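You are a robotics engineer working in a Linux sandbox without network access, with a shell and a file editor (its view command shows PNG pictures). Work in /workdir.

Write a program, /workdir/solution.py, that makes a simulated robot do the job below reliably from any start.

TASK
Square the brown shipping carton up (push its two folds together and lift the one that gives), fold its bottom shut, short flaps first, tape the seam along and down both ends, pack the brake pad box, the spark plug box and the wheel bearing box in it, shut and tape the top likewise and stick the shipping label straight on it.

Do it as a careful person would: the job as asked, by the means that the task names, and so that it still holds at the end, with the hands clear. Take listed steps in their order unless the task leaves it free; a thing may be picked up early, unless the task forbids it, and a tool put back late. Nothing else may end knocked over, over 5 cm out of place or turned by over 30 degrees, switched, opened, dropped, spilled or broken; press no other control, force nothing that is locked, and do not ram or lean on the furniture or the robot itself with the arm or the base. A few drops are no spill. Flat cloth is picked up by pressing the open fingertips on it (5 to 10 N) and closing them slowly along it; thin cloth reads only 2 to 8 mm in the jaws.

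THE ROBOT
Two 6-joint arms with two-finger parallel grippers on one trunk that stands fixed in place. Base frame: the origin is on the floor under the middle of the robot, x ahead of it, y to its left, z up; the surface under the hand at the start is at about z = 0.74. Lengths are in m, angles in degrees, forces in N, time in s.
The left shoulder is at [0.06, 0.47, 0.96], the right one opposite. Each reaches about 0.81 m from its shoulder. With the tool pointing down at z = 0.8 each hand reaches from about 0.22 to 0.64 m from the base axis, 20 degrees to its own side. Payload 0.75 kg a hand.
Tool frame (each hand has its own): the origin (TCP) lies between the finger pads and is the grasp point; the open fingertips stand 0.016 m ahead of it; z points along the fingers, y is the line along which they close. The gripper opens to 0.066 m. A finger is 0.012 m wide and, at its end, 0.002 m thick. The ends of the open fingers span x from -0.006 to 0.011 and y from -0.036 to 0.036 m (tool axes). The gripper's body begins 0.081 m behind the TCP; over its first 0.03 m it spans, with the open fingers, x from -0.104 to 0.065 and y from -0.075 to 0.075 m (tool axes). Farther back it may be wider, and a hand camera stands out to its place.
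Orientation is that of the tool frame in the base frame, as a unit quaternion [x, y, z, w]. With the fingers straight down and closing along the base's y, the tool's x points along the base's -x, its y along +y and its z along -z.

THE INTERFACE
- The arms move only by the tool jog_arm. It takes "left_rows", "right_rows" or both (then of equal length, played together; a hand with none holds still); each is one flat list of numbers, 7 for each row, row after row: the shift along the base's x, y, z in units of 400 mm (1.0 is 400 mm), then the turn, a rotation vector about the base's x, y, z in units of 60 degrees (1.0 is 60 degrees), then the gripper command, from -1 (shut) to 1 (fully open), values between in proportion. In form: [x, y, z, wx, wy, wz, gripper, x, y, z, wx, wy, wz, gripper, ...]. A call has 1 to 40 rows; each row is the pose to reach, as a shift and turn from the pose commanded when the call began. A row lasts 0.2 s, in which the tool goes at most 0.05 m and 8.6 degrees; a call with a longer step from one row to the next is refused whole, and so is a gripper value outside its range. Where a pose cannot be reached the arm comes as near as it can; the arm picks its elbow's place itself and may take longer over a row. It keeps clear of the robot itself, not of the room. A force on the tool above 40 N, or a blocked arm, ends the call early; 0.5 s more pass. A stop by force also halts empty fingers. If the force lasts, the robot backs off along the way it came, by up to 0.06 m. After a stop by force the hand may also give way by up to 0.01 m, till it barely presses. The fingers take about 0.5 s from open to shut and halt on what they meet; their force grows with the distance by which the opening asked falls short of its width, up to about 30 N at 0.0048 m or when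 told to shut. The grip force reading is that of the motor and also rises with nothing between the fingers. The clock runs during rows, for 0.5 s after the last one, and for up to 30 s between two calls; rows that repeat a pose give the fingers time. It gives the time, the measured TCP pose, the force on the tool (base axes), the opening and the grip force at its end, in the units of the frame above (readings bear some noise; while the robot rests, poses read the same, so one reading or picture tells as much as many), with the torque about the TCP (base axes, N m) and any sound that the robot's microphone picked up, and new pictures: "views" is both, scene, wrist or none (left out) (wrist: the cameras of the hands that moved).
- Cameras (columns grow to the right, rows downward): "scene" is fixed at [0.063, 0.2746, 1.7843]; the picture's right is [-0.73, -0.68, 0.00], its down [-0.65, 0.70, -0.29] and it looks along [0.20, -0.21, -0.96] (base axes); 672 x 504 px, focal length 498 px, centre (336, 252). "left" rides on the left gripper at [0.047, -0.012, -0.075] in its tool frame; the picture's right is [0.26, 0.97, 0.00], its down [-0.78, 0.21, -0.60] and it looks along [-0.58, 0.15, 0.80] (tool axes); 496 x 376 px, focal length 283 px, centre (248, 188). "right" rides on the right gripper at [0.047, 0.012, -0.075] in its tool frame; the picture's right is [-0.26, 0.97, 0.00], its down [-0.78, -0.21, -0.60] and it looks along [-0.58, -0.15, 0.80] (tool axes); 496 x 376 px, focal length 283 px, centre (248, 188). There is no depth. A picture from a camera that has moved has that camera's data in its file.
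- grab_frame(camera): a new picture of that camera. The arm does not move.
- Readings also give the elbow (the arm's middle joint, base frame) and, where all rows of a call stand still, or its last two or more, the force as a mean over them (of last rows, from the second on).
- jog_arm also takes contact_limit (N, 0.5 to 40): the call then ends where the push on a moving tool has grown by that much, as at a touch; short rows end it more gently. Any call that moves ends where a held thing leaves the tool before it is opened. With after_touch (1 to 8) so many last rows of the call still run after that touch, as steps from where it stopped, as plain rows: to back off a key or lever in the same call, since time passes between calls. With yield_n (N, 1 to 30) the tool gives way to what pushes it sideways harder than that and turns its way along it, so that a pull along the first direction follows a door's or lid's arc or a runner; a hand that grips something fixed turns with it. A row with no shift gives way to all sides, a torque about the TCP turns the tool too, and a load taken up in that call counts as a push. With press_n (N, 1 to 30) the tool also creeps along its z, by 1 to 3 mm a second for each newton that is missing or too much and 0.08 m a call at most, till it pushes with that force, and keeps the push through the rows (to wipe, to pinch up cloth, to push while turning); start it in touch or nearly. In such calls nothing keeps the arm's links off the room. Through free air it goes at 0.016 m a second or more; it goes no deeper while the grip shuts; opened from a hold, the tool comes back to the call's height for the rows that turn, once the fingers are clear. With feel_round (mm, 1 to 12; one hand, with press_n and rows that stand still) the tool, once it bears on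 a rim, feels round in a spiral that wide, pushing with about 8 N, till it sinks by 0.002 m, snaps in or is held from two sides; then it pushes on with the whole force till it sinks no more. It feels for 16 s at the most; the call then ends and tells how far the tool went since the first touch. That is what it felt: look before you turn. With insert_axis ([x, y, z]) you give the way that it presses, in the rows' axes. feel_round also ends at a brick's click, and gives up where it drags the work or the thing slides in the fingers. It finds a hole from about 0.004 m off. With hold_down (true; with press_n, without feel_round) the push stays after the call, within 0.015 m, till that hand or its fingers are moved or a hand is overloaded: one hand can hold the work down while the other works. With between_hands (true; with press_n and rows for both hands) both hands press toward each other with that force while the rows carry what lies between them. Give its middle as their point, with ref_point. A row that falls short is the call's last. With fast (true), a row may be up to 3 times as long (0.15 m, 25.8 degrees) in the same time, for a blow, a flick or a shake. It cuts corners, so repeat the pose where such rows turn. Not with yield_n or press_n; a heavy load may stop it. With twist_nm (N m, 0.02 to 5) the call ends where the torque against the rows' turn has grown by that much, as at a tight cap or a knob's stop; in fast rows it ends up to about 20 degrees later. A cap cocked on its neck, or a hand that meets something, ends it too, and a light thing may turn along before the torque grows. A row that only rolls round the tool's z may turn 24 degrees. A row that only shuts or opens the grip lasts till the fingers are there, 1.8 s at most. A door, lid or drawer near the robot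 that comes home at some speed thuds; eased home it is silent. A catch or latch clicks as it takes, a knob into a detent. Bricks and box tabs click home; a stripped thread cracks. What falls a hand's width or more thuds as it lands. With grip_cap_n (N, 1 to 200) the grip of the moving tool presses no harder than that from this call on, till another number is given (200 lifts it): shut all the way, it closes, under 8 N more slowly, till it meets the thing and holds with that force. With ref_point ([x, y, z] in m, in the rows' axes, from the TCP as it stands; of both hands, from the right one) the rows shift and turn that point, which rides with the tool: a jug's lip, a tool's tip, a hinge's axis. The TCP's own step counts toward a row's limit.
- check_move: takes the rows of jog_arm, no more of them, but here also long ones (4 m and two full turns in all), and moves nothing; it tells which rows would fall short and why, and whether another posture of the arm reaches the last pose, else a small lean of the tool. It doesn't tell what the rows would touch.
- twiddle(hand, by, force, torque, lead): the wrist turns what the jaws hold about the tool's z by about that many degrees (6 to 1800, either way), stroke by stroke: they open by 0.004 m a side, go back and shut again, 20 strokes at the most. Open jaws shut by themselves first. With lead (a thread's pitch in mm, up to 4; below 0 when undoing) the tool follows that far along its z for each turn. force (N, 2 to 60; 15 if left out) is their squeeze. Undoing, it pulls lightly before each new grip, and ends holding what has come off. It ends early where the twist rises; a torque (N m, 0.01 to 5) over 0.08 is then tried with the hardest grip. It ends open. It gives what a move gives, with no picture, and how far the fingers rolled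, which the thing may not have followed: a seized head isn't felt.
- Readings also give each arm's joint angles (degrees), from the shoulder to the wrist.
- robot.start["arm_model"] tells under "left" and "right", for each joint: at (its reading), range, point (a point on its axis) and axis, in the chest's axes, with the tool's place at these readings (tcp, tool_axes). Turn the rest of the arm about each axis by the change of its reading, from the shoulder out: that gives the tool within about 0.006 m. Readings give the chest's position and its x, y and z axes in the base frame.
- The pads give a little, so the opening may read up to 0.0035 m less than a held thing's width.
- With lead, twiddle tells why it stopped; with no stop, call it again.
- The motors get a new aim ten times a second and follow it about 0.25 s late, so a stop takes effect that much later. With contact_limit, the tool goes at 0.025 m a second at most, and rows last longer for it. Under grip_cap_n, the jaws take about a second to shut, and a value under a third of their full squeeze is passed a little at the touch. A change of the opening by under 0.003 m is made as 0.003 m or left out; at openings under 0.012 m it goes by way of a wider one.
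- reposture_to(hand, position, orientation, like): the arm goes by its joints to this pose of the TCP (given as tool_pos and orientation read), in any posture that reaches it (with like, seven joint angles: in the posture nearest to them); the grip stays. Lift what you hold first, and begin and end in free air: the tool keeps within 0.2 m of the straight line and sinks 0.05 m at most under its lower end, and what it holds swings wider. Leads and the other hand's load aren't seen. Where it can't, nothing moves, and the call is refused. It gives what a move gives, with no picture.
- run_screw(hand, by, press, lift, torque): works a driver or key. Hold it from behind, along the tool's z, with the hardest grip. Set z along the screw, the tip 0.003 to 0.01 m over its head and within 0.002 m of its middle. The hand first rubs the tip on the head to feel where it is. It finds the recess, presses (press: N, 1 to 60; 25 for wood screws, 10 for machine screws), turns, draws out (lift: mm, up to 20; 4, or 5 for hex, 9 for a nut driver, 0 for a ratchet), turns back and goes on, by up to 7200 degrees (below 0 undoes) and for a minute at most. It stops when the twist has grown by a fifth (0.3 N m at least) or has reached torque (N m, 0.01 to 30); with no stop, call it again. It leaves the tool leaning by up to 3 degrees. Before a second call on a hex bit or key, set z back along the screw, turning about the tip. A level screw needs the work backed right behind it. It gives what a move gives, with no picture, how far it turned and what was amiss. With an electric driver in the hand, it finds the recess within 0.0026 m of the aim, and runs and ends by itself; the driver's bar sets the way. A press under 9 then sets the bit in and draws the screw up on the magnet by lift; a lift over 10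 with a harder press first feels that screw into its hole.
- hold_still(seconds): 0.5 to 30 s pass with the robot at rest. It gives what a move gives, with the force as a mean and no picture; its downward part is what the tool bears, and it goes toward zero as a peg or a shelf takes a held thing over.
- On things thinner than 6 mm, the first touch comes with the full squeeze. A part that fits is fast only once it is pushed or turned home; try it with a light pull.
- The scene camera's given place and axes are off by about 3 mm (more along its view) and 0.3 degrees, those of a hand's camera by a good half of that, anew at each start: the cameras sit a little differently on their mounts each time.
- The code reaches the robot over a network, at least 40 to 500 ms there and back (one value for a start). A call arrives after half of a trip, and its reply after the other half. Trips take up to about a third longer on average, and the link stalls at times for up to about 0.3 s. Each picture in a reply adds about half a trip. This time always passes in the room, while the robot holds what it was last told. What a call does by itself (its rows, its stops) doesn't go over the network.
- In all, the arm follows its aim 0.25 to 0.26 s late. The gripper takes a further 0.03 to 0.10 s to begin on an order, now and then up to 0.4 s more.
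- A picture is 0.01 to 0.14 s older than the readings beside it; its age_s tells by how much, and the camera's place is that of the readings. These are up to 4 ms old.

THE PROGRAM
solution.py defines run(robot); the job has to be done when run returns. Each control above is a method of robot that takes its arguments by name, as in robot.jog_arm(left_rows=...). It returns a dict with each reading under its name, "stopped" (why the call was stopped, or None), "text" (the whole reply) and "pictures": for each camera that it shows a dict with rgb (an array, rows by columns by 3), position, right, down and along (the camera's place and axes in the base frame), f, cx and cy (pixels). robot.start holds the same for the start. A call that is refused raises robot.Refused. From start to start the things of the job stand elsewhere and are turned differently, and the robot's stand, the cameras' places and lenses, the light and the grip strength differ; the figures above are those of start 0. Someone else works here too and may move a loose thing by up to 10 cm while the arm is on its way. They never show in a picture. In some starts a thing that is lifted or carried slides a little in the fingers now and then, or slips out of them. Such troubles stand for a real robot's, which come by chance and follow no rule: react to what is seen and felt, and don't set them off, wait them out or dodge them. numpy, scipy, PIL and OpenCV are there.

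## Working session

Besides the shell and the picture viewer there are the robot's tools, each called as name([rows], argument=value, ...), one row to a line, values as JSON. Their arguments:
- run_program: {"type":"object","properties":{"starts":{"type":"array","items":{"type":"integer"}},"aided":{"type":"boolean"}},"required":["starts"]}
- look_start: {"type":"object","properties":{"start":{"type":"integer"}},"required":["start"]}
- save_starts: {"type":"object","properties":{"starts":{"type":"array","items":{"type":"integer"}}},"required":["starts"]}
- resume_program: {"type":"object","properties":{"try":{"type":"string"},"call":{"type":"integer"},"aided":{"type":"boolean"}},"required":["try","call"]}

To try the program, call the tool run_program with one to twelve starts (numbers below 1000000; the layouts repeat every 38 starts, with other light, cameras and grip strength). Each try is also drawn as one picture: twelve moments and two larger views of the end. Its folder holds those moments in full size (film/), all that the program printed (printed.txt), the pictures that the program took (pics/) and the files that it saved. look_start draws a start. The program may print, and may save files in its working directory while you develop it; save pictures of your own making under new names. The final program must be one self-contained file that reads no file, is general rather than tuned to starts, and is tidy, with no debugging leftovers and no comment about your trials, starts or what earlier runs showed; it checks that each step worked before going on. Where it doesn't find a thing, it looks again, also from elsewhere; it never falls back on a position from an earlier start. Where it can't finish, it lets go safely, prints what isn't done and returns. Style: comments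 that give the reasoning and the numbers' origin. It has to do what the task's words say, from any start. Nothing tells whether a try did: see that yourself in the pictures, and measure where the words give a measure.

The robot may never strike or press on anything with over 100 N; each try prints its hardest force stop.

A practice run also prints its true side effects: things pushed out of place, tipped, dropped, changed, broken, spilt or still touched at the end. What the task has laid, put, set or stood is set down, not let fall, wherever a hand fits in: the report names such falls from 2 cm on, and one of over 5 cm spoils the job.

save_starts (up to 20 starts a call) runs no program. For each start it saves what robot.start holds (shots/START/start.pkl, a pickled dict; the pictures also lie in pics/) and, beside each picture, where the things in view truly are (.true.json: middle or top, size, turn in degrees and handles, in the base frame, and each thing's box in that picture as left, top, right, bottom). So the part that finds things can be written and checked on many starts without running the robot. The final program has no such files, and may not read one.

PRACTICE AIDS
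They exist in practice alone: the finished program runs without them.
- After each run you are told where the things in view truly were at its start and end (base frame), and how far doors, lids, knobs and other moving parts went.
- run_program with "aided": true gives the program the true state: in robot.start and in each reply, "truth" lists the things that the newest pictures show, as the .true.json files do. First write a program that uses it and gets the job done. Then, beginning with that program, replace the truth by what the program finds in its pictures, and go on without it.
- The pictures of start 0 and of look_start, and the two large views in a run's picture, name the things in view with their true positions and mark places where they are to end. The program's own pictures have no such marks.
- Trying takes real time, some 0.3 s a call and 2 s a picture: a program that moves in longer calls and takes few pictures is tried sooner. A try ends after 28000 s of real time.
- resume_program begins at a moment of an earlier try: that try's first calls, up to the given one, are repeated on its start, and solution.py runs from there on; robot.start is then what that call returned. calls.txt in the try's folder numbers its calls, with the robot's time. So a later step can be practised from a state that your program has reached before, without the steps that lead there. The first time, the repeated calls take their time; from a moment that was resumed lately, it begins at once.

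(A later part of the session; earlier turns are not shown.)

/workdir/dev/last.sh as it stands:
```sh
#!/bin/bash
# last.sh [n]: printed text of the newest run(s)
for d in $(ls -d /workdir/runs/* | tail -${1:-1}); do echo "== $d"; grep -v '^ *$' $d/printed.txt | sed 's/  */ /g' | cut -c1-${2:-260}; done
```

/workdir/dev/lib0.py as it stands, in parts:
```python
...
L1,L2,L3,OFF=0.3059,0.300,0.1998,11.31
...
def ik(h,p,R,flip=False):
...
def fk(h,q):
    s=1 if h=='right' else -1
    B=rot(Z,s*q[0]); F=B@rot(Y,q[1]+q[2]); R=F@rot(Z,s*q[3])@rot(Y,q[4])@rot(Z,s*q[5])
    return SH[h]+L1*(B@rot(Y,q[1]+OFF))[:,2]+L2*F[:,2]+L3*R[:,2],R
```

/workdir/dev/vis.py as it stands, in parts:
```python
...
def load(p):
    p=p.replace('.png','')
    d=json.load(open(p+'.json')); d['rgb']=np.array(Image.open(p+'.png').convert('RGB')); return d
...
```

```bash
cd /workdir; dev/last.sh 2 | head -60
```

```text
== /workdir/runs/015_start14
t=0.8 l cmd [0.419 0.423 1.095] err mm [ -0.3 0.1 -30. ] deg [-0. 0.1 0. ] F [-0.1, 1.1, 0.0] w 0.066 g 0.1 q [ 7 1 88 0 92 7]
STOPPED stopped in row 1 (left hand): the force on the tool changed by as much as was asked; the commanded pose now lies on the row's line, as far along as the tool got
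time_s: 0.8
left_tool_pos: [0.4184, 0.4234, 1.0654]
left_orientation: [-0.001, 1.0, 0.001, -0.011]
left_wrist_force: [-0.1, 1.1, 0.0]
left_moment: [0.02, 0.01, 0.0]
left_width: 0.066
left_grasp_force: 0.1
left_joint angles: [7.4, 1.2, 0.0, 87.5, 0.1, 92.5, 7.4]
left_elbow: [0.125, 0.4621, 1.2591]
right_tool_pos: [0.2863, -0.0195, 1.0479]
right_orientation: [-0.004, 1.0, -0.011, -0.005]
right_wrist_force: [-1.6, -3.5, -2.5]
right_moment: [0.04, -0.08, -0.06]
right_width: 0.066
right_grasp_force: 0.1
right_joint angles: [63.3, 34.2, 0.0, 41.7, 0.1, 105.4, 62.8]
right_elbow: [0.1579, -0.275, 1.1751]
left joints allow a turn about the tool's z of: [180.0, -160.0]
chest position: [0.0, -0.0001, 0.9601]
chest axes: [[1.0, 0.0, 0.0], [0.0, 1.0, 0.0], [0.0, 0.0, 1.0]]
stopped in row 1 (left hand): the force on the tool changed by as much as was asked; the commanded pose now lies on the row's line, as far along as the tool got
t=2.0 r cmd [ 0.286 -0.02 1.078] err mm [ 0.2 0.7 -29.6] deg [ 0.2 0. -0. ] F [2.3, 4.7, 3.9] w 0.066 g 0.0 q [ 63 34 42 0 105 63]
STOPPED stopped in row 1 (right hand): the force on the tool changed by as much as was asked; the commanded pose now lies on the row's line, as far along as the tool got
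time_s: 2.0
left_tool_pos: [0.4184, 0.4234, 1.0654]
left_orientation: [-0.001, 1.0, 0.001, -0.011]
left_wrist_force: [-0.8, -0.3, -1.4]
left_moment: [0.08, 0.01, 0.01]
left_width: 0.066
left_grasp_force: 0.1
left_joint angles: [7.4, 1.2, 0.0, 87.5, 0.1, 92.5, 7.4]
left_elbow: [0.125, 0.4621, 1.2591]
right_tool_pos: [0.2866, -0.0189, 1.0483]
right_orientation: [-0.004, 1.0, -0.009, -0.005]
right_wrist_force: [2.3, 4.7, 3.9]
right_moment: [-0.13, 0.01, -0.01]
right_width: 0.066
right_grasp_force: 0.0
right_joint angles: [63.3, 34.2, 0.0, 41.7, 0.1, 105.3, 62.8]
right_elbow: [0.1579, -0.275, 1.1751]
right joints allow a turn about the tool's z of: [110.0, -230.0]
chest position: [0.0, -0.0001, 0.9601]
chest axes: [[1.0, 0.0, 0.0], [0.0, 1.0, 0.0], [0.0, 0.0, 1.0]]
stopped in row 1 (right hand): the force on the tool changed by as much as was asked; the commanded pose now lies on the row's line, as far along as the tool got
== /workdir/runs/015_start7
t=0.9 l cmd [0.348 0.232 1.067] err mm [ -0.3 0.2 -30. ] deg [ 0.1 0.1 -0. ] F [0.1, 0.8, -0.1] w 0.066 g 0.1 q [40 4 90 0 88 39]
STOPPED stopped in row 1 (left hand): the force on the tool changed by as much as was asked; the commanded pose now lies on the row's line, as far along as the tool got
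time_s: 0.9
left_tool_pos: [0.3475, 0.2322, 1.0366]
left_orientation: [0.002, 1.0, 0.008, -0.009]
left_wrist_force: [0.1, 0.8, -0.1]
left_moment: [-0.01, -0.02, -0.04]
left_width: 0.066
left_grasp_force: 0.1
left_joint angles: [39.6, 3.7, 0.0, 90.0, 0.0, 87.7, 39.4]
left_elbow: [0.121, 0.4201, 1.2561]
right_tool_pos: [0.3381, -0.0993, 1.0136]
```

```bash
cd /workdir; cat > /tmp/fit.py <<'E'
import pickle,sys,glob
sys.path.insert(0,'/workdir/dev')
from lib0 import *
import matplotlib
E
python3 -c "import matplotlib" ; cat > /tmp/fit.py <<'E'
import pickle,sys,glob
sys.path.insert(0,'/workdir/dev')
from lib0 import *
np.set_printoptions(linewidth=200,suppress=True,precision=2)
for f in sorted(glob.glob('/workdir/runs/015_*/log.pkl')):
  log=pickle.load(open(f,'rb'))
  for h in ('left','right'):
    L=[l for l in log if l['h']==h]
    print(f,h, sum('reach' in l['text'] for l in L))
    if '14' in f and h=='left':
      for l in L[:26]: print(l['i'],'dq',l['qm']-l['q0'],'e',l['qm']-l['qc'],'F',l['F'])
    E=np.array([l['qm']-l['qc'] for l in L]); D=np.array([l['qm']-l['q0'] for l in L]); big=np.array([l['i']%8==0 for l in L])
    for j in range(6):
        o=[]
        for s in (1,-1):
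            m=(s*D[:,j]>0.25)&~big; m2=(s*D[:,j]>3)&big
            o.append(f"small {E[m,j].mean():.2f}±{E[m,j].std():.2f} big {E[m2,j].mean():.2f}±{E[m2,j].std():.2f}")
        print('  ',j,o)
E
python3 /tmp/fit.py
```

```text
/workdir/runs/015_start14/log.pkl left 0
0 dq [ -4.48   1.22  26.88  21.85 -29.27 -87.57] e [-0.21 -0.22 -0.48  0.72  1.37 -0.6 ] F [ 0.8 -1.9  2. ]
1 dq [-0.31 -0.01  1.    0.15 -0.55 -1.32] e [-0.2   0.73 -0.67  0.79  1.41 -0.36] F [ 4.1 -0.8  0.4]
2 dq [-2.   -0.1  -0.03  0.25  0.1   1.59] e [-0.31  0.81 -0.28  0.83  1.29 -0.88] F [ 4.1 -0.8 -0.8]
3 dq [ 0.01  0.01 -0.01 -0.19  0.01  0.01] e [-0.39  0.76  0.32  0.98  1.34 -0.4 ] F [ 0.2 -0.3 -2.2]
4 dq [-0.04 -0.81  0.05 -0.17  0.38 -1.5 ] e [-0.75  0.77 -0.37  1.31  0.83 -0.83] F [ 5.9  0.2 -0.5]
5 dq [ 0.02 -0.04 -0.05 -0.03  0.31 -0.32] e [-0.39  0.67 -0.28  1.21  0.92 -0.65] F [ 3.7 -0.7 -1.6]
6 dq [ 0.02 -0.06 -0.1  -0.3   0.03  0.35] e [-0.82  0.78  0.37  0.96  1.17 -0.69] F [ 1.4  1.3 -3. ]
7 dq [ 0.35  0.01  0.18 -0.05 -0.17  0.06] e [-0.92  0.32 -0.32  0.65  1.09 -0.37] F [4.1 0.7 0.9]
8 dq [ 4.51 -8.95 -6.83 -0.61 11.79 -1.76] e [-1.04  1.09  0.05  0.87  1.33 -0.28] F [ 0.1  0.4 -2.3]
9 dq [ 1.65 -0.18 -0.03 -1.07  0.81 -2.06] e [-1.1   0.85 -0.    1.23  1.19 -0.27] F [ 1.2  0.  -3.7]
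10 dq [-0.15 -0.98 -0.02 -0.99 -0.12 -0.45] e [-0.25  1.12 -0.61  1.08  1.58 -0.37] F [ 4.  -1.3 -0.4]
11 dq [-0.15 -0.72 -0.    0.55 -0.28 -0.11] e [-0.4   0.96 -0.07  0.9   1.33 -0.46] F [ 2.  -0.9 -2.5]
12 dq [ 0.19 -0.45 -1.13 -0.61 -0.23  1.11] e [-1.05  1.1  -0.15  1.19  1.48 -0.97] F [ 0.8  1.4 -1.6]
13 dq [ 0.21 -0.15  0.11  0.21 -0.3   0.21] e [-0.91  0.74 -0.24  0.81  1.12 -0.59] F [3.  0.6 0.7]
14 dq [ 0.34 -0.   -0.3   0.49  0.67  0.08] e [-0.98  1.03  0.05  0.98  1.13 -0.76] F [ 0.4  0.4 -2.8]
15 dq [-0.82  0.04 -0.46  1.    1.04 -2.4 ] e [-0.24  0.9   0.05  0.75  1.2  -0.44] F [ 0.2 -1.3 -2.9]
16 dq [  0.63   5.45   8.36  22.75 -41.67  69.87] e [-0.38 -0.34  0.15  0.13  0.09 -0.53] F [-1.6  1.2  0.7]
17 dq [-0.23 -0.02 -1.45 -1.06 -0.84 -0.08] e [ 0.52 -0.09  1.04 -0.05 -0.34  0.06] F [-3.3 -0.3 -2. ]
18 dq [-0.44 -0.6  -0.05 -1.29 -0.99  0.49] e [ 0.61  0.57  0.48 -0.2  -0.59  0.19] F [ 4.8  0.2 -1.2]
19 dq [-0.57 -0.51 -0.04  0.27  0.12 -0.71] e [ 0.4   0.63  0.39  0.16 -0.56  0.28] F [ 4.  -0.6 -0.5]
20 dq [-0.27 -0.08  0.04 -0.87  0.74 -0.16] e [ 0.46  0.61  0.18  0.04 -0.5   0.6 ] F [ 3.8 -2.2 -0.8]
21 dq [-0.36  0.08 -0.1   0.02  0.43 -0.09] e [ 0.41  0.68  0.49  0.05 -0.06  0.24] F [ 1.4 -0.6 -1.2]
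22 dq [-0.33 -0.07  0.09 -0.77 -0.03  0.42] e [ 0.44  0.18  0.59  0.17 -0.4   0.24] F [ 0.9 -1.  -1.9]
23 dq [-1.44 -0.03 -0.22  0.91  0.02  0.28] e [ 0.4   0.38  1.25  0.08 -0.52 -0.27] F [ 0.3  0.3 -2.7]
24 dq [  6.01   7.25 -11.98 -36.04  41.62 -31.94] e [-0.92 -0.4   0.53  1.25  0.2  -0.36] F [-5.9  0.8 -1.9]
25 dq [-0.58 -0.46 -0.79 -0.3  -2.24 -0.55] e [-0.23  0.76  0.47  1.18  0.77 -0.84] F [ 0.5 -1.1 -2. ]
   0 ['small -0.48±0.56 big -0.45±0.58', 'small 0.17±0.50 big 0.05±0.70']
   1 ['small -0.31±0.28 big -0.35±0.13', 'small 0.77±0.42 big 0.52±0.49']
   2 ['small -0.29±0.46 big -0.02±0.65', 'small 0.60±0.53 big 0.61±0.31']
   3 ['small 0.62±1.35 big 0.89±1.69', 'small 0.78±1.58 big 0.19±1.13']
   4 ['small 0.52±0.73 big 0.59±0.63', 'small 0.59±0.74 big 0.51±0.72']
   5 ['small -0.57±1.55 big 0.15±1.06', 'small -0.47±1.53 big -1.30±1.37']
/workdir/runs/015_start14/log.pkl right 0
   0 ['small -0.95±0.57 big -0.71±0.51', 'small -0.65±0.41 big -0.74±0.50']
   1 ['small -0.57±0.85 big -0.21±0.98', 'small 0.22±0.52 big -0.03±0.71']
   2 ['small -0.84±0.89 big -0.80±0.62', 'small -0.65±1.26 big -0.49±1.33']
   3 ['small 0.57±1.53 big 0.17±1.20', 'small 0.71±1.24 big 1.34±1.22']
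   4 ['small 2.20±1.32 big 2.32±1.32', 'small 2.09±1.29 big 1.76±1.24']
   5 ['small -0.64±1.42 big -0.95±0.80', 'small -0.70±1.24 big -0.45±1.57']
/workdir/runs/015_start7/log.pkl left 0
   0 ['small -0.58±0.50 big -0.50±0.46', 'small -0.06±0.46 big -0.12±0.61']
   1 ['small -0.05±0.43 big -0.07±0.25', 'small 1.07±0.55 big 0.76±0.63']
   2 ['small -0.57±0.67 big -0.48±0.76', 'small 0.17±0.63 big 0.15±0.49']
   3 ['small 0.85±1.18 big 1.01±1.29', 'small 1.00±1.28 big 0.46±0.99']
   4 ['small 0.92±1.06 big 1.18±0.98', 'small 1.05±0.98 big 1.07±0.96']
   5 ['small -0.92±1.60 big -0.25±0.90', 'small -0.52±1.53 big -0.98±1.39']
/workdir/runs/015_start7/log.pkl right 0
   0 ['small -0.68±0.47 big -0.45±0.36', 'small -0.23±0.28 big -0.38±0.35']
   1 ['small -0.15±0.93 big -0.06±0.90', 'small 0.38±0.51 big 0.21±0.65']
   2 ['small -0.75±0.89 big -0.77±0.47', 'small -0.45±1.38 big -0.24±1.12']
   3 ['small 0.57±0.96 big 0.16±1.07', 'small 0.39±1.00 big 1.00±1.00']
   4 ['small 1.62±1.07 big 1.92±1.10', 'small 1.58±1.07 big 1.25±0.88']
   5 ['small -0.23±1.22 big -0.74±0.97', 'small -0.30±1.06 big -0.15±1.20']Traceback (most recent call last):
  File "<string>", line 1, in <module>
    import matplotlib
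ModuleNotFoundError: No module named 'matplotlib'
```

```bash
cd /workdir; cat > /tmp/fit.py <<'E'
import pickle,sys,glob
sys.path.insert(0,'/workdir/dev')
from lib0 import *
from scipy.optimize import least_squares
np.set_printoptions(linewidth=200,suppress=True,precision=2)
def jac(h,q):
    p,R=fk(h,q); J=np.zeros((6,6))
    for i in range(6):
        d=np.array(q,float); d[i]+=0.01; p2,R2=fk(h,d)
        J[:3,i]=(p2-p)/np.radians(0.01); J[3:,i]=Rot.from_matrix(R2@R.T).as_rotvec()/np.radians(0.01)
    return J
def lever(h,q):
    # torque per joint of unit weights at elbow, wrist, tcp
    p,R=fk(h,q); J=jac(h,q); t=J[2]; w=J[2]-L3*np.array([np.cross(J[3:,i],R[:,2])[2] for i in range(6)])
    e=np.zeros(6); e[1]=-L1*np.sin(np.radians(q[1]+OFF))
    return e,w,t
for f in sorted(glob.glob('/workdir/runs/015_*/log.pkl')):
  log=pickle.load(open(f,'rb'))
  for h in ('left','right'):
    L=[l for l in log if l['h']==h]
    C=[fk(h,l['qc']) for l in L]; lv=np.array([lever(h,l['qm']) for l in L])
    Q=np.array([l['qm'] for l in L]); Q0=np.array([l['q0'] for l in L])
    def res(x,ret=False):
        dR=Rot.from_rotvec(np.radians(x[3:6])).as_matrix()
        qc=np.array([ik(h,p+x[:3]/1000,R@dR) for p,R in C])
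        sag=np.zeros_like(qc)
        sag[:,1]=x[12]*lv[:,0,1]+x[13]*lv[:,1,1]+x[14]*lv[:,2,1]; sag[:,2]=x[15]*lv[:,1,2]+x[16]*lv[:,2,2]; sag[:,3]=x[17]*lv[:,2,3]; sag[:,4]=x[18]*lv[:,2,4]
        d=np.abs(x[6:12])
        pr=np.clip(Q0,qc-sag-d,qc-sag+d)
        if ret: return pr-Q,qc,sag
        return np.r_[(pr-Q).ravel(),0.01*x[12:]]
    x=least_squares(res,np.r_[0,0,8,0,0,0,.3,.5,.5,.15,.2,.35,np.zeros(7)],loss='soft_l1',f_scale=0.2,diff_step=None).x
    r,qc,sag=res(x,True)
    print(f[-16:],h,'dp',x[:3],'dR',x[3:6],'fr',np.abs(x[6:12]),'sag',x[12:],'rms',r.std(0),'sagmean',sag.mean(0))
    if h=='left' and '14' in f:
        for i in range(0,48): print(i,'dq',Q[i]-Q0[i],'e',Q[i]-qc[i]+sag[i])
E
python3 /tmp/fit.py
```

```text
_start14/log.pkl left dp [-0.42 -0.56  6.26] dR [ 0.21 -1.13  0.02] fr [0.33 0.53 0.42 0.11 0.12 0.25] sag [ 0.8   0.86  1.32 -0.06  1.38  2.24  1.57] rms [0.12 0.16 0.17 0.2  0.18 0.26] sagmean [ 0.   -0.85 -0.45  0.08 -0.07  0.  ]
0 dq [ -4.48   1.22  26.88  21.85 -29.27 -87.57] e [ 0.31 -0.41 -0.56 -0.25  0.37  0.14]
1 dq [-0.31 -0.01  1.    0.15 -0.55 -1.32] e [ 0.34  0.54 -0.72 -0.18  0.36  0.4 ]
2 dq [-2.   -0.1  -0.03  0.25  0.1   1.59] e [ 0.22  0.63 -0.36 -0.15  0.29 -0.13]
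3 dq [ 0.01  0.01 -0.01 -0.19  0.01  0.01] e [ 0.15  0.57  0.27 -0.01  0.33  0.36]
4 dq [-0.04 -0.81  0.05 -0.17  0.38 -1.5 ] e [-0.2   0.57 -0.39  0.33 -0.22 -0.08]
5 dq [ 0.02 -0.04 -0.05 -0.03  0.31 -0.32] e [ 0.15  0.46 -0.3   0.23 -0.14  0.09]
6 dq [ 0.02 -0.06 -0.1  -0.3   0.03  0.35] e [-0.27  0.56  0.36 -0.02  0.11  0.06]
7 dq [ 0.35  0.01  0.18 -0.05 -0.17  0.06] e [-0.37  0.12 -0.36 -0.32  0.03  0.37]
8 dq [ 4.51 -8.95 -6.83 -0.61 11.79 -1.76] e [-0.46  0.59  0.37 -0.12  0.16  0.27]
9 dq [ 1.65 -0.18 -0.03 -1.07  0.81 -2.06] e [-0.51  0.32  0.36  0.23 -0.02  0.28]
10 dq [-0.15 -0.98 -0.02 -0.99 -0.12 -0.45] e [ 0.35  0.59 -0.22  0.06  0.33  0.22]
11 dq [-0.15 -0.72 -0.    0.55 -0.28 -0.11] e [ 0.2   0.41  0.33 -0.12  0.08  0.13]
12 dq [ 0.19 -0.45 -1.13 -0.61 -0.23  1.11] e [-0.43  0.54  0.26  0.13  0.25 -0.35]
13 dq [ 0.21 -0.15  0.11  0.21 -0.3   0.21] e [-0.3   0.19  0.16 -0.24 -0.12  0.02]
14 dq [ 0.34 -0.   -0.3   0.49  0.67  0.08] e [-0.37  0.45  0.45 -0.07 -0.1  -0.17]
15 dq [-0.82  0.04 -0.46  1.    1.04 -2.4 ] e [ 0.36  0.29  0.49 -0.27 -0.06  0.09]
16 dq [  0.63   5.45   8.36  22.75 -41.67  69.87] e [-0.62 -0.35 -0.6   0.21  0.67 -0.87]
17 dq [-0.23 -0.02 -1.45 -1.06 -0.84 -0.08] e [ 0.3  -0.17  0.31 -0.04  0.23 -0.19]
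18 dq [-0.44 -0.6  -0.05 -1.29 -0.99  0.49] e [ 0.39  0.48 -0.24 -0.18 -0.04 -0.06]
19 dq [-0.57 -0.51 -0.04  0.27  0.12 -0.71] e [ 0.18  0.53 -0.32  0.15 -0.03  0.07]
20 dq [-0.27 -0.08  0.04 -0.87  0.74 -0.16] e [ 0.27  0.52 -0.53 -0.    0.    0.42]
21 dq [-0.36  0.08 -0.1   0.02  0.43 -0.09] e [ 0.21  0.59 -0.22  0.01  0.46  0.06]
22 dq [-0.33 -0.07  0.09 -0.77 -0.03  0.42] e [ 0.25  0.1  -0.12  0.13  0.1   0.06]
23 dq [-1.44 -0.03 -0.22  0.91  0.02  0.28] e [ 0.19  0.28  0.54  0.09  0.01 -0.49]
24 dq [  6.01   7.25 -11.98 -36.04  41.62 -31.94] e [-0.48 -0.56  0.47  0.28 -0.25  0.27]
25 dq [-0.58 -0.46 -0.79 -0.3  -2.24 -0.55] e [ 0.21  0.54  0.43  0.15  0.31 -0.13]
26 dq [-0.17 -0.74 -1.14 -0.2  -0.39  0.64] e [ 0.26  0.81  0.22  0.12  0.45 -0.42]
27 dq [ 0.22 -1.28 -0.01 -0.78 -0.08  0.01] e [-0.31  0.65  0.12 -0.13  0.04  0.27]
28 dq [ 0.78 -0.06 -1.22  0.79  0.2   0.19] e [-0.43  0.56  0.59 -0.17 -0.15 -0.45]
29 dq [-0.03 -0.03 -0.38  0.48  0.46 -0.1 ] e [-0.24  0.54  0.2  -0.04  0.1  -0.19]
30 dq [ 0.04 -0.47  0.08  0.19 -0.28  0.36] e [ 0.48  0.67  0.01 -0.36  0.16 -0.1 ]
31 dq [ 0.32  0.   -0.36  0.61  0.56  0.14] e [-0.34  0.09  0.4  -0.41 -0.05  0.12]
32 dq [ 28.35  -8.72  16.22  -0.01 -17.18 -48.88] e [-0.44  0.39 -0.42  0.12 -0.04 -0.08]
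33 dq [-1.45 -0.46 -1.5   1.47  1.6  -0.81] e [ 0.5   0.51  0.48 -0.46 -0.18  0.44]
34 dq [-0.03 -0.53  0.16 -0.15  0.4  -0.15] e [ 0.16  0.35 -0.37  0.01 -0.06 -0.12]
35 dq [-0.1  -0.41  0.03  0.15 -0.08  0.02] e [ 0.04  0.49  0.24  0.4   0.2  -0.62]
36 dq [ 1.78 -0.   -0.   -0.36 -0.51  0.  ] e [-0.32 -0.43  0.52  0.01  0.16  0.16]
37 dq [ 0.37  0.17 -0.12 -0.04 -0.06 -0.14] e [-0.43 -0.47  0.53 -0.11  0.09  0.09]
38 dq [ 0.17  0.43 -0.15  0.08  0.15 -0.39] e [-0.39 -0.36  0.29 -0.15 -0.07  0.01]
39 dq [ 1.21  0.   -0.93 -0.82  0.47  0.47] e [-0.45 -0.23  0.19  0.17  0.26 -0.59]
40 dq [-14.72  -8.92  18.89  -5.92 -11.94 128.28] e [ 0.21  0.25 -0.47 -0.04 -0.13 -0.34]
41 dq [ 2.8  -2.18 -0.76 -0.36  1.42  0.52] e [-0.36  0.56  0.49 -0.05 -0.31 -0.33]
42 dq [ 2.44 -0.89 -0.07  1.14 -1.02 -1.18] e [-0.2   0.41  0.36 -0.29  0.18  0.46]
43 dq [ 0.75 -0.   -0.01  0.51  0.37 -1.27] e [-0.38 -0.15 -0.15  0.17  0.05 -0.3 ]
44 dq [ 1.58 -0.53 -0.05 -1.42 -1.35  1.81] e [-0.03  0.38  0.37 -0.41  0.21  0.5 ]
45 dq [ 0.27  0.05 -0.1  -0.13 -0.13  0.34] e [-0.08  0.15  0.43 -0.55  0.13  0.28]
46 dq [ 0.   -0.68 -0.9  -0.2   0.01  0.08] e [-0.09  0.41  0.44 -0.1   0.22  0.21]
47 dq [-2.49 -1.2  -0.06 -2.62 -0.59 -0.5 ] e [ 0.18  0.26  0.28  0.27 -0.02  0.17]
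_start14/log.pkl right dp [-0.4  -1.18 10.76] dR [-1.25 -0.61 -0.03] fr [0.22 0.47 0.38 0.12 0.12 0.26] sag [1.15 0.18 1.53 0.87 0.95 2.3  1.48] rms [0.13 0.14 0.14 0.26 0.19 0.26] sagmean [ 0.   -0.64 -0.56  0.09 -0.05  0.  ]
5_start7/log.pkl left dp [ 0.68 -1.04  6.79] dR [ 0.79 -0.92 -0.13] fr [0.27 0.52 0.41 0.11 0.11 0.3 ] sag [1.37 1.21 0.7  1.94 0.15 3.13 1.47] rms [0.17 0.19 0.19 0.25 0.2  0.3 ] sagmean [ 0.   -0.76 -0.59  0.12 -0.06  0.  ]
5_start7/log.pkl right dp [0.24 0.41 8.76] dR [-1.05 -0.67  0.  ] fr [0.25 0.48 0.48 0.09 0.09 0.3 ] sag [ 1.27 -0.08  1.64  0.56  1.44  2.62  2.07] rms [0.16 0.17 0.15 0.24 0.19 0.25] sagmean [ 0.   -0.61 -0.64  0.1  -0.06  0.  ]
```

```bash
cd /workdir
cat > dev/core.py <<'E'
import math

import cv2
import numpy as np
from scipy import ndimage, optimize
from scipy.spatial.transform import Rotation

X, Y, Z = np.eye(3)
TABLE = 0.74
OPEN = 0.066


# ---------------------------------------------------------------- geometry

def unit(v):
    v = np.asarray(v, float)
    return v / np.linalg.norm(v)


def rot(axis, degrees):
    return Rotation.from_rotvec(unit(axis) * math.radians(degrees)).as_matrix()


def heading(degrees):
    return np.array([math.cos(math.radians(degrees)), math.sin(math.radians(degrees)), 0.0])


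def azimuth(v):
    return math.degrees(math.atan2(v[1], v[0]))


def wrap(degrees, period=360.0):
    return (degrees + period / 2) % period - period / 2


def turn_between(a, b):
    """Rotation vector in degrees that takes orientation a to b."""
    return np.degrees(Rotation.from_matrix(b @ a.T).as_rotvec())


DOWN = np.diag([-1.0, 1.0, -1.0])


def tilt(toward, lean, roll=0.0):
    """Fingers leaning off straight down so that they point toward an azimuth.
    Roll 0: jaws side by side, camera underneath; +-90: one jaw over the other."""
    return rot(Z, toward) @ rot(Y, -lean) @ DOWN @ rot(Z, roll)


TIP = np.array([0.0, 0.0, 0.0155])


def at(point, axes, offset=TIP):
    """The tool pose that puts a point of the tool (the shut fingertips) at a place."""
    return np.asarray(point, float) - axes @ offset, axes


# ---------------------------------------------------------------- the arms

UPPER, FORE, HAND, ELBOW_OFFSET = 0.3059, 0.300, 0.1998, 11.31
JOINT_RANGE = np.array([[-175, 175], [-104, 70], [2, 178], [-175, 175], [-105, 126], [-175, 175]])
FRICTION = np.array([0.27, 0.50, 0.42, 0.11, 0.11, 0.28])


class Arm:
    def __init__(self, name, reading):
        self.name = name
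        self.side = 1 if name == 'left' else -1
        self.shoulder = np.array([0.06, 0.47 * self.side, 0.96])
        self.read(reading)
        self.grip = self.width
        self.slack = np.zeros(6)
        self.command = (self.forward(self.joints + self.sag(self.joints))[0], DOWN)
        self.aim = (self.pos, self.axes)

    def read(self, reading):
        self.pos = np.array(reading[self.name + '_tool_pos'], float)
        self.axes = Rotation.from_quat(reading[self.name + '_orientation']).as_matrix()
        self.force = np.array(reading[self.name + '_wrist_force'], float)
        self.width = reading[self.name + '_width']
        self.squeeze = reading[self.name + '_grasp_force']
        q = np.delete(reading[self.name + '_joint angles'], 2).astype(float)
        q[[0, 3, 5]] *= -self.side
        self.joints = self.inverse(self.pos, self.axes, q)

    def point(self, offset=TIP):
        return self.pos + self.axes @ offset

    def forward(self, q):
        waist = rot(Z, q[0])
        fore = waist @ rot(Y, q[1] + q[2])
        axes = fore @ rot(Z, q[3]) @ rot(Y, q[4]) @ rot(Z, q[5])
        elbow = self.shoulder + UPPER * (waist @ rot(Y, q[1] + ELBOW_OFFSET))[:, 2]
        return elbow + FORE * fore[:, 2] + HAND * axes[:, 2], axes

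    def inverse(self, pos, axes, near=None):
        w = pos - HAND * axes[:, 2] - self.shoulder
        d = min(np.linalg.norm(w), UPPER + FORE - 1e-6)
        waist = azimuth(w)
        pitch = math.degrees(math.atan2(math.hypot(w[0], w[1]), w[2]))
        upper = pitch - math.degrees(math.acos((UPPER ** 2 + d * d - FORE ** 2) / (2 * UPPER * d)))
        fore = pitch + math.degrees(math.acos((FORE ** 2 + d * d - UPPER ** 2) / (2 * FORE * d)))
        m = (rot(Z, waist) @ rot(Y, fore)).T @ axes
        wrist = np.degrees([math.atan2(m[1, 2], m[0, 2]), math.acos(np.clip(m[2, 2], -1, 1)),
                            math.atan2(m[2, 1], -m[2, 0])])
        if near is not None:
            both = [near[3:] + wrap(c - near[3:]) for c in (wrist, wrist * [1, -1, 1] + [180, 0, 180])]
            wrist = min(both, key=lambda c: np.abs(c - near[3:]).sum())
        return np.r_[waist, upper - ELBOW_OFFSET, fore - upper + ELBOW_OFFSET, wrist]

    def sag(self, q):
        """Degrees to add to each joint to make up for the arm's weight."""
        upper, fore, roll, bend = np.radians([q[1] + ELBOW_OFFSET, q[1] + q[2], q[3], q[4]])
        elbow, wrist = UPPER * math.sin(upper), FORE * math.sin(fore)
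        hand = HAND * (math.sin(fore) * math.cos(bend) + math.cos(fore) * math.cos(roll) * math.sin(bend))
        return np.array([0, -2.9 * elbow - 1.8 * wrist - 1.3 * hand, -1.8 * wrist - 1.0 * hand,
                         2.5 * HAND * math.sin(fore) * math.sin(roll) * math.sin(bend),
                         -1.6 * HAND * (math.cos(fore) * math.sin(bend) + math.sin(fore) * math.cos(roll) * math.cos(bend)), 0])

    def lead(self, path):
        """The commands under which the tool follows these poses."""
        before = self.inverse(*self.aim, self.joints)
        slack, out = self.slack, []
        for pos, axes, grip in path:
            q = self.inverse(pos, axes, before)
            slack = np.clip(slack + 15 * (q - before), -FRICTION, FRICTION)
            before = q
            out.append((*self.forward(q + self.sag(q) + slack), grip, slack, (pos, axes)))
        return out

    def learn(self):
        """After a move through free air: whatever is left between aim and reading is an
        error in the estimate of the command."""
        q = self.joints
        model = self.forward(q + self.sag(q) + self.slack)
        self.command = model
        self.aim = (self.pos, self.axes)

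    def rebase(self):
        """After a stop the robot takes the measured pose as its command."""
        self.command = self.aim = (self.pos, self.axes)
        self.slack = np.clip(-self.sag(self.joints), -FRICTION, FRICTION)


class Rig:
    def __init__(self, robot):
        self.robot = robot
        self.reading = robot.start
        self.left, self.right = Arm('left', robot.start), Arm('right', robot.start)
        self.arms = (self.left, self.right)

    def move(self, paths, speed=0.15, turn=35.0, free=True, wait=0, **options):
        """paths: {arm: waypoint or list of waypoints (pos, axes, opening)}; None keeps a value."""
        paths = {a: [w] if isinstance(w, tuple) else list(w) for a, w in paths.items()}
        dense = {a: [] for a in paths}
        now = {a: (*a.aim, a.grip) for a in paths}
        for i in range(max(map(len, paths.values()))):
            goal = {}
            for a, w in paths.items():
                target = (tuple(w[min(i, len(w) - 1)]) + (None, None))[:3]
                goal[a] = tuple(c if t is None else (np.asarray(t, float) if k < 2 else t)
                                for k, (c, t) in enumerate(zip(now[a], target)))
            turns = {a: turn_between(now[a][1], goal[a][1]) for a in paths}
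            n = max(1, *(math.ceil(max(np.linalg.norm(goal[a][0] - now[a][0]) / speed,
                                       np.linalg.norm(turns[a]) / turn) / 0.2 - 1e-6) for a in paths))
            for a in paths:
                for f in np.arange(1, n + 1) / n:
                    dense[a].append((now[a][0] + f * (goal[a][0] - now[a][0]),
                                     Rotation.from_rotvec(np.radians(f * turns[a])).as_matrix() @ now[a][1],
                                     now[a][2] + f * (goal[a][2] - now[a][2])))
            now = goal
        rows = {a: a.lead(dense[a] + dense[a][-1:] * wait) for a in paths}
        done = self._play(rows, options)
        if done and free:
            for a in paths:
                a.learn()
        return done

    def _play(self, rows, options):
        # split any step that the lead has made longer than a row may be (0.05 m, 8.6 degrees)
        steps, last = {a: [] for a in rows}, {a: a.command for a in rows}
        for i in range(len(next(iter(rows.values())))):
            turns = {a: turn_between(last[a][1], rows[a][i][1]) for a in rows}
            n = max(math.ceil(max(np.linalg.norm(rows[a][i][0] - last[a][0]) / 0.049,
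                                  np.linalg.norm(turns[a]) / 8.5, 0.1)) for a in rows)
            for a in rows:
                for f in np.arange(1, n + 1) / n:
                    steps[a].append((last[a][0] + f * (rows[a][i][0] - last[a][0]),
                                     Rotation.from_rotvec(np.radians(f * turns[a])).as_matrix() @ last[a][1],
                                     *rows[a][i][2:]))
                last[a] = rows[a][i][:2]
        total, first = len(next(iter(steps.values()))), 0
        while first < total:
            end = first + 1
            while end < min(total, first + 40) and all(
                    np.linalg.norm(turn_between(a.command[1], steps[a][end][1])) < 170 for a in rows):
                end += 1
            call = {a.name + '_rows': [float(v) for pos, axes, grip, *_ in steps[a][first:end]
                                       for v in (*((pos - a.command[0]) / 0.4), *(turn_between(a.command[1], axes) / 60),
                                                 np.clip(2 * grip / OPEN - 1, -1, 1))] for a in rows}
            self.reading = self.robot.jog_arm(**call, **options)
            for a in self.arms:
                a.read(self.reading)
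            for a in rows:
                pos, axes, a.grip, a.slack, a.aim = steps[a][end - 1]
                a.command = (pos, axes)
            rem = [l for l in self.reading['text'].split('\n') if l and not l.startswith(('left_', 'right_', 'chest', 'time_s', 'left joints', 'right joints', 'stops so far'))]  # DEBUG
            if rem: print('REMARK', self.reading['time_s'], rem)  # DEBUG
            if self.reading['stopped']:
                for a in rows:
                    a.rebase()
                return False
            first = end
        return True

    def place(self, paths, within=0.0012, tries=3, **options):
        """Move through free air and correct until the readings are on the last waypoint."""
        if not self.move(paths, **options):
            return False
        goals = {a: (w if isinstance(w, tuple) else w[-1])[:2] for a, w in paths.items()}
        for _ in range(tries):
            off = {a: g for a, g in goals.items() if np.linalg.norm(g[0] - a.pos) > within}
            if not off or not self.move(off):
                break
        return all(np.linalg.norm(g[0] - a.pos) < within + 0.003 for a, g in goals.items())

    def look(self, camera='scene'):
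        return self.robot.grab_frame(camera=camera)['pictures'][camera]
E
cat > dev/dbg.py <<'E'

np.set_printoptions(linewidth=200, suppress=True, precision=4)
def truth(rig, cam='scene'):
    r = rig.robot.grab_frame(camera=cam)
    return {t['name'].replace('brown shipping carton', 'C').replace(' flap', '').replace('bottom', 'bot').replace('C ', ''): t for t in r.get('truth', [])}
def state(rig, cam='scene', names=()):
    T = truth(rig, cam)
    a = T['left wall']['now'] if 'left wall' in T else (T['right wall']['now'] if 'right wall' in T else (180 - T['back wall']['now'] if 'back wall' in T else None))
    c = T.get('C', {})
    print('  t', rig.reading['time_s'], 'ang', a, c.get('centre'), 'yaw', c.get('yaw'), 'tilt', c.get('tilt'), {k: v['now'] for k, v in sorted(T.items()) if k.endswith(('top', 'bot')) and abs(v['now']) > 1},
          [(k, v.get('centre'), v.get('yaw'), v.get('tilt')) for k, v in T.items() if any(n in k for n in names)] or '')
    T['ang'] = a
    return T
def show(*arms, offs=None):
    for i, a in enumerate(arms):
        print(' ', a.name[0], 'lag', np.round((a.pos - a.aim[0]) * 1000).astype(int), 'F', np.round(a.force).astype(int), 'tip', np.round(a.point(TIP if offs is None else offs[i]), 4), end='')
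def quiet_end():
    print('\n' * 3 + ' ' * 3000)
def jaw(axes, toward):
    """offset of the open fingertip that lies toward a direction"""
    return np.array([0, 0.033 * np.sign(axes[:, 1] @ toward), 0.0155])
E
cat > /tmp/t.py <<'E'
import pickle,glob
exec(open('/workdir/dev/core.py').read())
import sys; sys.path.insert(0,'/workdir/dev'); import lib0
s=pickle.load(open('/workdir/shots/14/start.pkl','rb'))
for n in ('left','right'):
    a=Arm(n,s); print(a.joints,s[n+'_joint angles'],a.command[0]-a.pos)
    for q in ([10,20,100,40,50,10],[30,40,60,-70,80,10]):
        q=np.array(q,float); J=[]
        for i in range(6):
            d=q.copy(); d[i]+=.01; J.append((a.forward(d)[0][2]-a.forward(q)[0][2])/np.radians(.01))
        print(a.sag(q), np.array(J)*[0,1.3,1,2.5,1.6,0])
E
python3 /tmp/t.py
cat > dev/e8.py <<'E'
def run(robot):
    rig=Rig(robot); L,R=rig.arms
    cx,cy=0.458,0.055
    RL=tilt(-90,25,-90); RR=tilt(90,22,90)
    oL=jaw(RL,Y); oR=jaw(RR,-Y); yl=cy+0.12; yr=cy-0.29
    rig.move({L:at([cx,yl+0.02,0.86],RL,oL)+(OPEN,),R:at([cx,yr-0.02,0.86],RR,oR)+(OPEN,)}); show(L,R,offs=(oL,oR)); print()
    rig.move({L:at([cx,yl+0.018,0.755],RL,oL),R:at([cx,yr-0.018,0.755],RR,oR)},speed=0.1); show(L,R,offs=(oL,oR)); print()
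    rig.move({L:at([cx,yl+0.018,0.733],RL,oL),R:at([cx,yr-0.018,0.733],RR,oR)},speed=0.02,free=False); show(L,R,offs=(oL,oR)); print()
    zl=L.point(oL)[2]; zr=R.point(oR)[2]
    for hl,hr in ((0.003,0.009),):
        print('heights',hl,hr)
        rig.place({L:at([cx,yl+0.012,zl+hl],RL,oL),R:at([cx,yr-0.012,zr+hr],RR,oR)},speed=0.03,within=0.0008); show(L,R,offs=(oL,oR)); print()
        for d,up in ((0.0,0),(0.012,0),(0.024,0.002),(0.026,0.012),(0.034,0.02),(0.040,0.02)):
            rig.move({L:at([cx,yl-d,zl+hl],RL,oL),R:at([cx,yr+d,zr+hr+up],RR,oR)},speed=0.025,free=False)
            show(L,R,offs=(oL,oR)); a=state(rig)['ang']
            if a>10: break
    quiet_end()
E
cat dev/core.py dev/dbg.py dev/e8.py > solution.py
```

```text
[-7.39838106e+00  1.11341217e+00  8.76598945e+01 -3.50969860e-02
  9.23777505e+01 -7.51407642e+00] [7.4, 1.2, 0.0, 87.5, 0.1, 92.4, 7.4] [ 3.70703991e-04 -4.92086485e-05  7.37026116e-03]
[ 0.         -0.99703533 -0.52025274  0.21300392 -0.01387796  0.        ] [ 0.         -0.61277892 -0.31237908  0.21302607 -0.01385482  0.        ]
[ 0.         -1.25344685 -0.55427792 -0.45522303  0.03597077  0.        ] [ 0.         -0.723706   -0.3179132  -0.45520857  0.03598087  0.        ]
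[ 6.33364012e+01  3.41240226e+01  4.17960781e+01 -6.13730146e-02
  1.05463164e+02  6.28623883e+01] [63.3, 34.2, 0.0, 41.7, 0.1, 105.4, 62.8] [-0.00036098 -0.0007226   0.01271459]
[ 0.         -0.99703533 -0.52025274  0.21300392 -0.01387796  0.        ] [ 0.         -0.61277892 -0.31237908  0.21302607 -0.01385482  0.        ]
[ 0.         -1.25344685 -0.55427792 -0.45522303  0.03597077  0.        ] [ 0.         -0.723706   -0.3179132  -0.45520857  0.03598087  0.        ]
```

run_program(starts=[7], aided=true)

```text
start 7: the program ran to its end; ended at 24 s after 19 calls; force stops 0; side effects: sp carton left is still touched; picture: runs/016_start7/film.png
truly, at the start (base frame, m): brown shipping carton middle [0.458, 0.055, 0.742], turned -90.0 degrees; brake pad box middle [0.442, 0.303, 0.755], turned 40.0 degrees; brown shipping carton inside top [0.413, 0.055, 0.828], turned -90.0 degrees; spark plug box middle [0.332, 0.224, 0.752], turned 38.0 degrees; wheel bearing box middle [0.323, -0.34, 0.752], turned -84.0 degrees; shipping label middle [0.543, 0.305, 0.815], turned -90.0 degrees; brown shipping carton back bottom flap middle [0.364, -0.115, 0.752], turned to 0.0 degrees (shut 90.0, open 0.0); brown shipping carton back wall middle [0.458, -0.115, 0.752], turned to 178.0 degrees (shut 90.0, open 0.0); brown shipping carton front bottom flap middle [0.364, 0.055, 0.742], turned to 0.0 degrees (shut 90.0, open 0.0); brown shipping carton left bottom flap middle [0.368, 0.09, 0.749], turned to 0.0 degrees (shut 90.0, open 0.0); brown shipping carton left wall middle [0.458, 0.09, 0.749], turned to 2.0 degrees (shut 90.0, open 0.0); brown shipping carton back top flap middle [0.552, -0.115, 0.752], turned to 0.0 degrees (shut 90.0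, open 0.0); label feeder middle [0.569, 0.305, 0.777], turned -90.0 degrees; brown shipping carton left top flap middle [0.548, 0.09, 0.749], turned to 0.0 degrees (shut 90.0, open 0.0); brown shipping carton front top flap middle [0.552, 0.055, 0.742], turned to 0.0 degrees (shut 90.0, open 0.0); red tape gun middle [0.482, -0.381, 0.769], turned 10.0 degrees
truly, at the end (base frame, m): brown shipping carton middle [0.457, 0.021, 0.742], turned -90.0 degrees; brake pad box middle [0.442, 0.303, 0.755], turned 40.0 degrees; brown shipping carton inside top [0.412, 0.021, 0.828], turned -90.0 degrees; spark plug box middle [0.332, 0.224, 0.752], turned 38.0 degrees; wheel bearing box middle [0.323, -0.34, 0.752], turned -84.0 degrees; shipping label middle [0.543, 0.305, 0.815], turned -90.0 degrees; brown shipping carton back wall middle [0.458, -0.149, 0.752], turned to 178.0 degrees (shut 90.0, open 0.0); brown shipping carton left wall middle [0.456, 0.056, 0.749], turned to 2.0 degrees (shut 90.0, open 0.0); brown shipping carton back top flap middle [0.552, -0.148, 0.752], turned to 0.0 degrees (shut 90.0, open 0.0); brown shipping carton left top flap middle [0.546, 0.057, 0.749], turned to 0.0 degrees (shut 90.0, open 0.0); brown shipping carton back bottom flap middle [0.364, -0.149, 0.752], turned to 0.0 degrees (shut 90.0, open 0.0); brown shipping carton left bottom flap middle [0.366, 0.056, 0.749], turned to 0.0 degrees (shut 90.0, open 0.0); brown shipping carton front top flap middle [0.55, 0.022, 0.742], turned to 0.0 degrees (shut 90.0, open 0.0); brown shipping carton front bottom flap middle [0.363, 0.021, 0.742], turned to 0.0 degrees (shut 90.0, open 0.0); red tape gun middle [0.482, -0.381, 0.769], turned 10.0 degrees; label feeder middle [0.569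, 0.305, 0.777], turned -90.0 degrees
truly, parts that move: brown shipping carton back bottom flap turns from 90 (shut) to 0 (open) degrees: 0 at the start, 0 to 0 on the way, 0 at the end; brown shipping carton back wall turns from 90 (shut) to 0 (open) degrees: 178 at the start, 178 to 178 on the way, 178 at the end; brown shipping carton front bottom flap turns from 90 (shut) to 0 (open) degrees: 0 at the start, 0 to 0 on the way, 0 at the end; brown shipping carton left bottom flap turns from 90 (shut) to 0 (open) degrees: 0 at the start, 0 to 0 on the way, 0 at the end; brown shipping carton left wall turns from 90 (shut) to 0 (open) degrees: 2 at the start, 2 to 2 on the way, 2 at the end; brown shipping carton back top flap turns from 90 (shut) to 0 (open) degrees: 0 at the start, 0 to 0 on the way, 0 at the end; brown shipping carton left top flap turns from 90 (shut) to 0 (open) degrees: 0 at the start, 0 to 0 on the way, 0 at the end; brown shipping carton front top flap turns from 90 (shut) to 0 (open) degrees: 0 at the start, 0 to 0 on the way, 0 at the end
```

```bash
cd /workdir; dev/last.sh
```

```text
== /workdir/runs/016_start7
 l lag [0 0 0] F [-6 3 0] tip [0.4585 0.197 0.8612] r lag [0 0 0] F [0 1 3] tip [ 0.4595 -0.2552 0.8615]
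 l lag [0 0 0] F [1 0 2] tip [0.4577 0.1921 0.7548] r lag [0 0 0] F [0 0 2] tip [ 0.4572 -0.2521 0.7528]
 l lag [-1 0 7] F [-13 9 19] tip [0.4567 0.1925 0.7396] r lag [ 0 -1 4] F [-9 -4 11] tip [ 0.4578 -0.2536 0.7367]
heights 0.003 0.009
 l lag [0 0 0] F [ 2 0 -3] tip [0.4599 0.1869 0.7424] r lag [ 0 -1 0] F [ 5 2 -4] tip [ 0.4581 -0.2472 0.7463]
 l lag [-1 0 2] F [-5 4 2] tip [0.4573 0.1751 0.7449] r lag [ 1 -1 4] F [-5 -4 1] tip [ 0.4594 -0.2358 0.7495] t 13.0 ang 2.0 [0.458, 0.055, 0.742] yaw -90.0 tilt 0 {} 
 l lag [4 4 3] F [-6 5 4] tip [0.4614 0.1674 0.746 ] r lag [ 1 -1 4] F [-6 -4 2] tip [ 0.459 -0.2244 0.7497] t 15.1 ang 2.0 [0.457, 0.048, 0.742] yaw -90.0 tilt 0 {} 
 l lag [4 2 4] F [-5 5 4] tip [0.4616 0.1534 0.7463] r lag [0 0 3] F [-6 -3 2] tip [ 0.4579 -0.2115 0.7511] t 17.2 ang 2.0 [0.457, 0.035, 0.742] yaw -90.0 tilt 0 {} 
 l lag [3 2 4] F [-4 4 2] tip [0.4608 0.1509 0.7465] r lag [-1 -1 0] F [ 0 0 -4] tip [ 0.4573 -0.2099 0.7576] t 19.3 ang 2.0 [0.457, 0.033, 0.742] yaw -90.0 tilt 0 {} 
 l lag [3 3 4] F [-5 5 4] tip [0.4613 0.1435 0.7469] r lag [ 0 -1 0] F [ 0 -1 -3] tip [ 0.4574 -0.2021 0.7658] t 21.3 ang 2.0 [0.457, 0.027, 0.742] yaw -90.0 tilt 0 {} 
 l lag [2 2 5] F [-5 5 4] tip [0.46 0.1374 0.7471] r lag [ 0 -1 3] F [-6 -3 1] tip [ 0.4584 -0.1961 0.7683] t 23.2 ang 2.0 [0.457, 0.021, 0.742] yaw -90.0 tilt 0 {} 
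```

```bash
cd /workdir; cat > dev/e8.py <<'E'
def run(robot):
    rig=Rig(robot); L,R=rig.arms
    cx,cy=0.458,0.055
    RL=tilt(-90,25,-90); RR=tilt(90,22,90)
    oL=jaw(RL,Y); oR=jaw(RR,-Y); yl=cy+0.12; yr=cy-0.29
    rig.move({L:at([cx,yl+0.02,0.86],RL,oL)+(OPEN,),R:at([cx,yr-0.02,0.86],RR,oR)+(OPEN,)}); show(L,R,offs=(oL,oR)); print()
    rig.move({L:at([cx,yl+0.018,0.755],RL,oL),R:at([cx,yr-0.018,0.755],RR,oR)},speed=0.1); show(L,R,offs=(oL,oR)); print()
    rig.move({L:at([cx,yl+0.018,0.736],RL,oL),R:at([cx,yr-0.018,0.733],RR,oR)},speed=0.02,free=False); show(L,R,offs=(oL,oR)); print()
    zl=L.point(oL)[2]; zr=R.point(oR)[2]
    for hl,hr in ((0.003,0.009),):
        print('heights',hl,hr)
        for d in (0.015,0.011,0.007,0.004,0.002):
            rig.move({L:at([cx,yl+d,zl+hl],RL,oL),R:at([cx,yr-d,zr+hr],RR,oR)},speed=0.02); show(L,R,offs=(oL,oR)); print()
        for d,up in ((0.006,0),(0.014,0),(0.024,0.002),(0.026,0.012),(0.034,0.02),(0.040,0.02)):
            rig.move({L:at([cx,yl-d,zl+hl],RL,oL),R:at([cx,yr+d,zr+hr+up],RR,oR)},speed=0.025,free=False)
            show(L,R,offs=(oL,oR)); a=state(rig)['ang']
            if a>10: break
    quiet_end()
E
cat dev/core.py dev/dbg.py dev/e8.py > solution.py
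```

```text
(no output)
```

run_program(starts=[7], aided=true)

```text
start 7: the program ran to its end; ended at 26 s after 20 calls; force stops 0; side effects: sp carton is still touched; sp carton right is still touched; sp carton back is still touched; sp carton left is still touched; picture: runs/017_start7/film.png
truly, at the start (base frame, m): brown shipping carton middle [0.458, 0.055, 0.742], turned -90.0 degrees; brake pad box middle [0.442, 0.303, 0.755], turned 40.0 degrees; brown shipping carton inside top [0.413, 0.055, 0.828], turned -90.0 degrees; spark plug box middle [0.332, 0.224, 0.752], turned 38.0 degrees; wheel bearing box middle [0.323, -0.34, 0.752], turned -84.0 degrees; shipping label middle [0.543, 0.305, 0.815], turned -90.0 degrees; brown shipping carton back bottom flap middle [0.364, -0.115, 0.752], turned to 0.0 degrees (shut 90.0, open 0.0); brown shipping carton back wall middle [0.458, -0.115, 0.752], turned to 178.0 degrees (shut 90.0, open 0.0); brown shipping carton front bottom flap middle [0.364, 0.055, 0.742], turned to 0.0 degrees (shut 90.0, open 0.0); brown shipping carton left bottom flap middle [0.368, 0.09, 0.749], turned to 0.0 degrees (shut 90.0, open 0.0); brown shipping carton left wall middle [0.458, 0.09, 0.749], turned to 2.0 degrees (shut 90.0, open 0.0); brown shipping carton back top flap middle [0.552, -0.115, 0.752], turned to 0.0 degrees (shut 90.0, open 0.0); label feeder middle [0.569, 0.305, 0.777], turned -90.0 degrees; brown shipping carton left top flap middle [0.548, 0.09, 0.749], turned to 0.0 degrees (shut 90.0, open 0.0); brown shipping carton front top flap middle [0.552, 0.055, 0.742], turned to 0.0 degrees (shut 90.0, open 0.0); red tape gun middle [0.482, -0.381, 0.769], turned 10.0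 degrees
truly, at the end (base frame, m): brown shipping carton middle [0.475, 0.052, 0.742], turned -90.0 degrees; brake pad box middle [0.442, 0.303, 0.755], turned 40.0 degrees; brown shipping carton inside top [0.43, 0.052, 0.828], turned -90.0 degrees; spark plug box middle [0.332, 0.224, 0.752], turned 38.0 degrees; wheel bearing box middle [0.323, -0.34, 0.752], turned -84.0 degrees; shipping label middle [0.543, 0.305, 0.815], turned -90.0 degrees; brown shipping carton left wall middle [0.475, 0.087, 0.755], turned to 6.6 degrees (shut 90.0, open 0.0); brown shipping carton back wall middle [0.474, -0.117, 0.765], turned to 173.4 degrees (shut 90.0, open 0.0); brown shipping carton left top flap middle [0.565, 0.087, 0.755], turned to 0.0 degrees (shut 90.0, open 0.0); brown shipping carton left bottom flap middle [0.385, 0.088, 0.755], turned to 0.0 degrees (shut 90.0, open 0.0); brown shipping carton right bottom flap middle [0.384, -0.152, 0.752], turned to -0.0 degrees (shut 90.0, open 0.0); brown shipping carton back top flap middle [0.568, -0.118, 0.765], turned to 0.0 degrees (shut 90.0, open 0.0); brown shipping carton front top flap middle [0.569, 0.051, 0.742], turned to 0.0 degrees (shut 90.0, open 0.0); brown shipping carton front bottom flap middle [0.381, 0.052, 0.742], turned to 0.0 degrees (shut 90.0, open 0.0); brown shipping carton back bottom flap middle [0.38, -0.117, 0.765], turned to 0.0 degrees (shut 90.0, open 0.0); red tape gun middle [0.482, -0.381, 0.769], turned 10.0 degrees
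truly, parts that move: brown shipping carton back bottom flap turns from 90 (shut) to 0 (open) degrees: 0 at the start, 0 to 0 on the way, 0 at the end; brown shipping carton back wall turns from 90 (shut) to 0 (open) degrees: 178 at the start, 173.4 to 178 on the way, 173.4 at the end; brown shipping carton front bottom flap turns from 90 (shut) to 0 (open) degrees: 0 at the start, 0 to 0 on the way, 0 at the end; brown shipping carton left bottom flap turns from 90 (shut) to 0 (open) degrees: 0 at the start, 0 to 0 on the way, 0 at the end; brown shipping carton left wall turns from 90 (shut) to 0 (open) degrees: 2 at the start, 2 to 6.6 on the way, 6.6 at the end; brown shipping carton back top flap turns from 90 (shut) to 0 (open) degrees: 0 at the start, 0 to 0 on the way, 0 at the end; brown shipping carton left top flap turns from 90 (shut) to 0 (open) degrees: 0 at the start, 0 to 0 on the way, 0 at the end; brown shipping carton front top flap turns from 90 (shut) to 0 (open) degrees: 0 at the start, 0 to 0 on the way, 0 at the end
```

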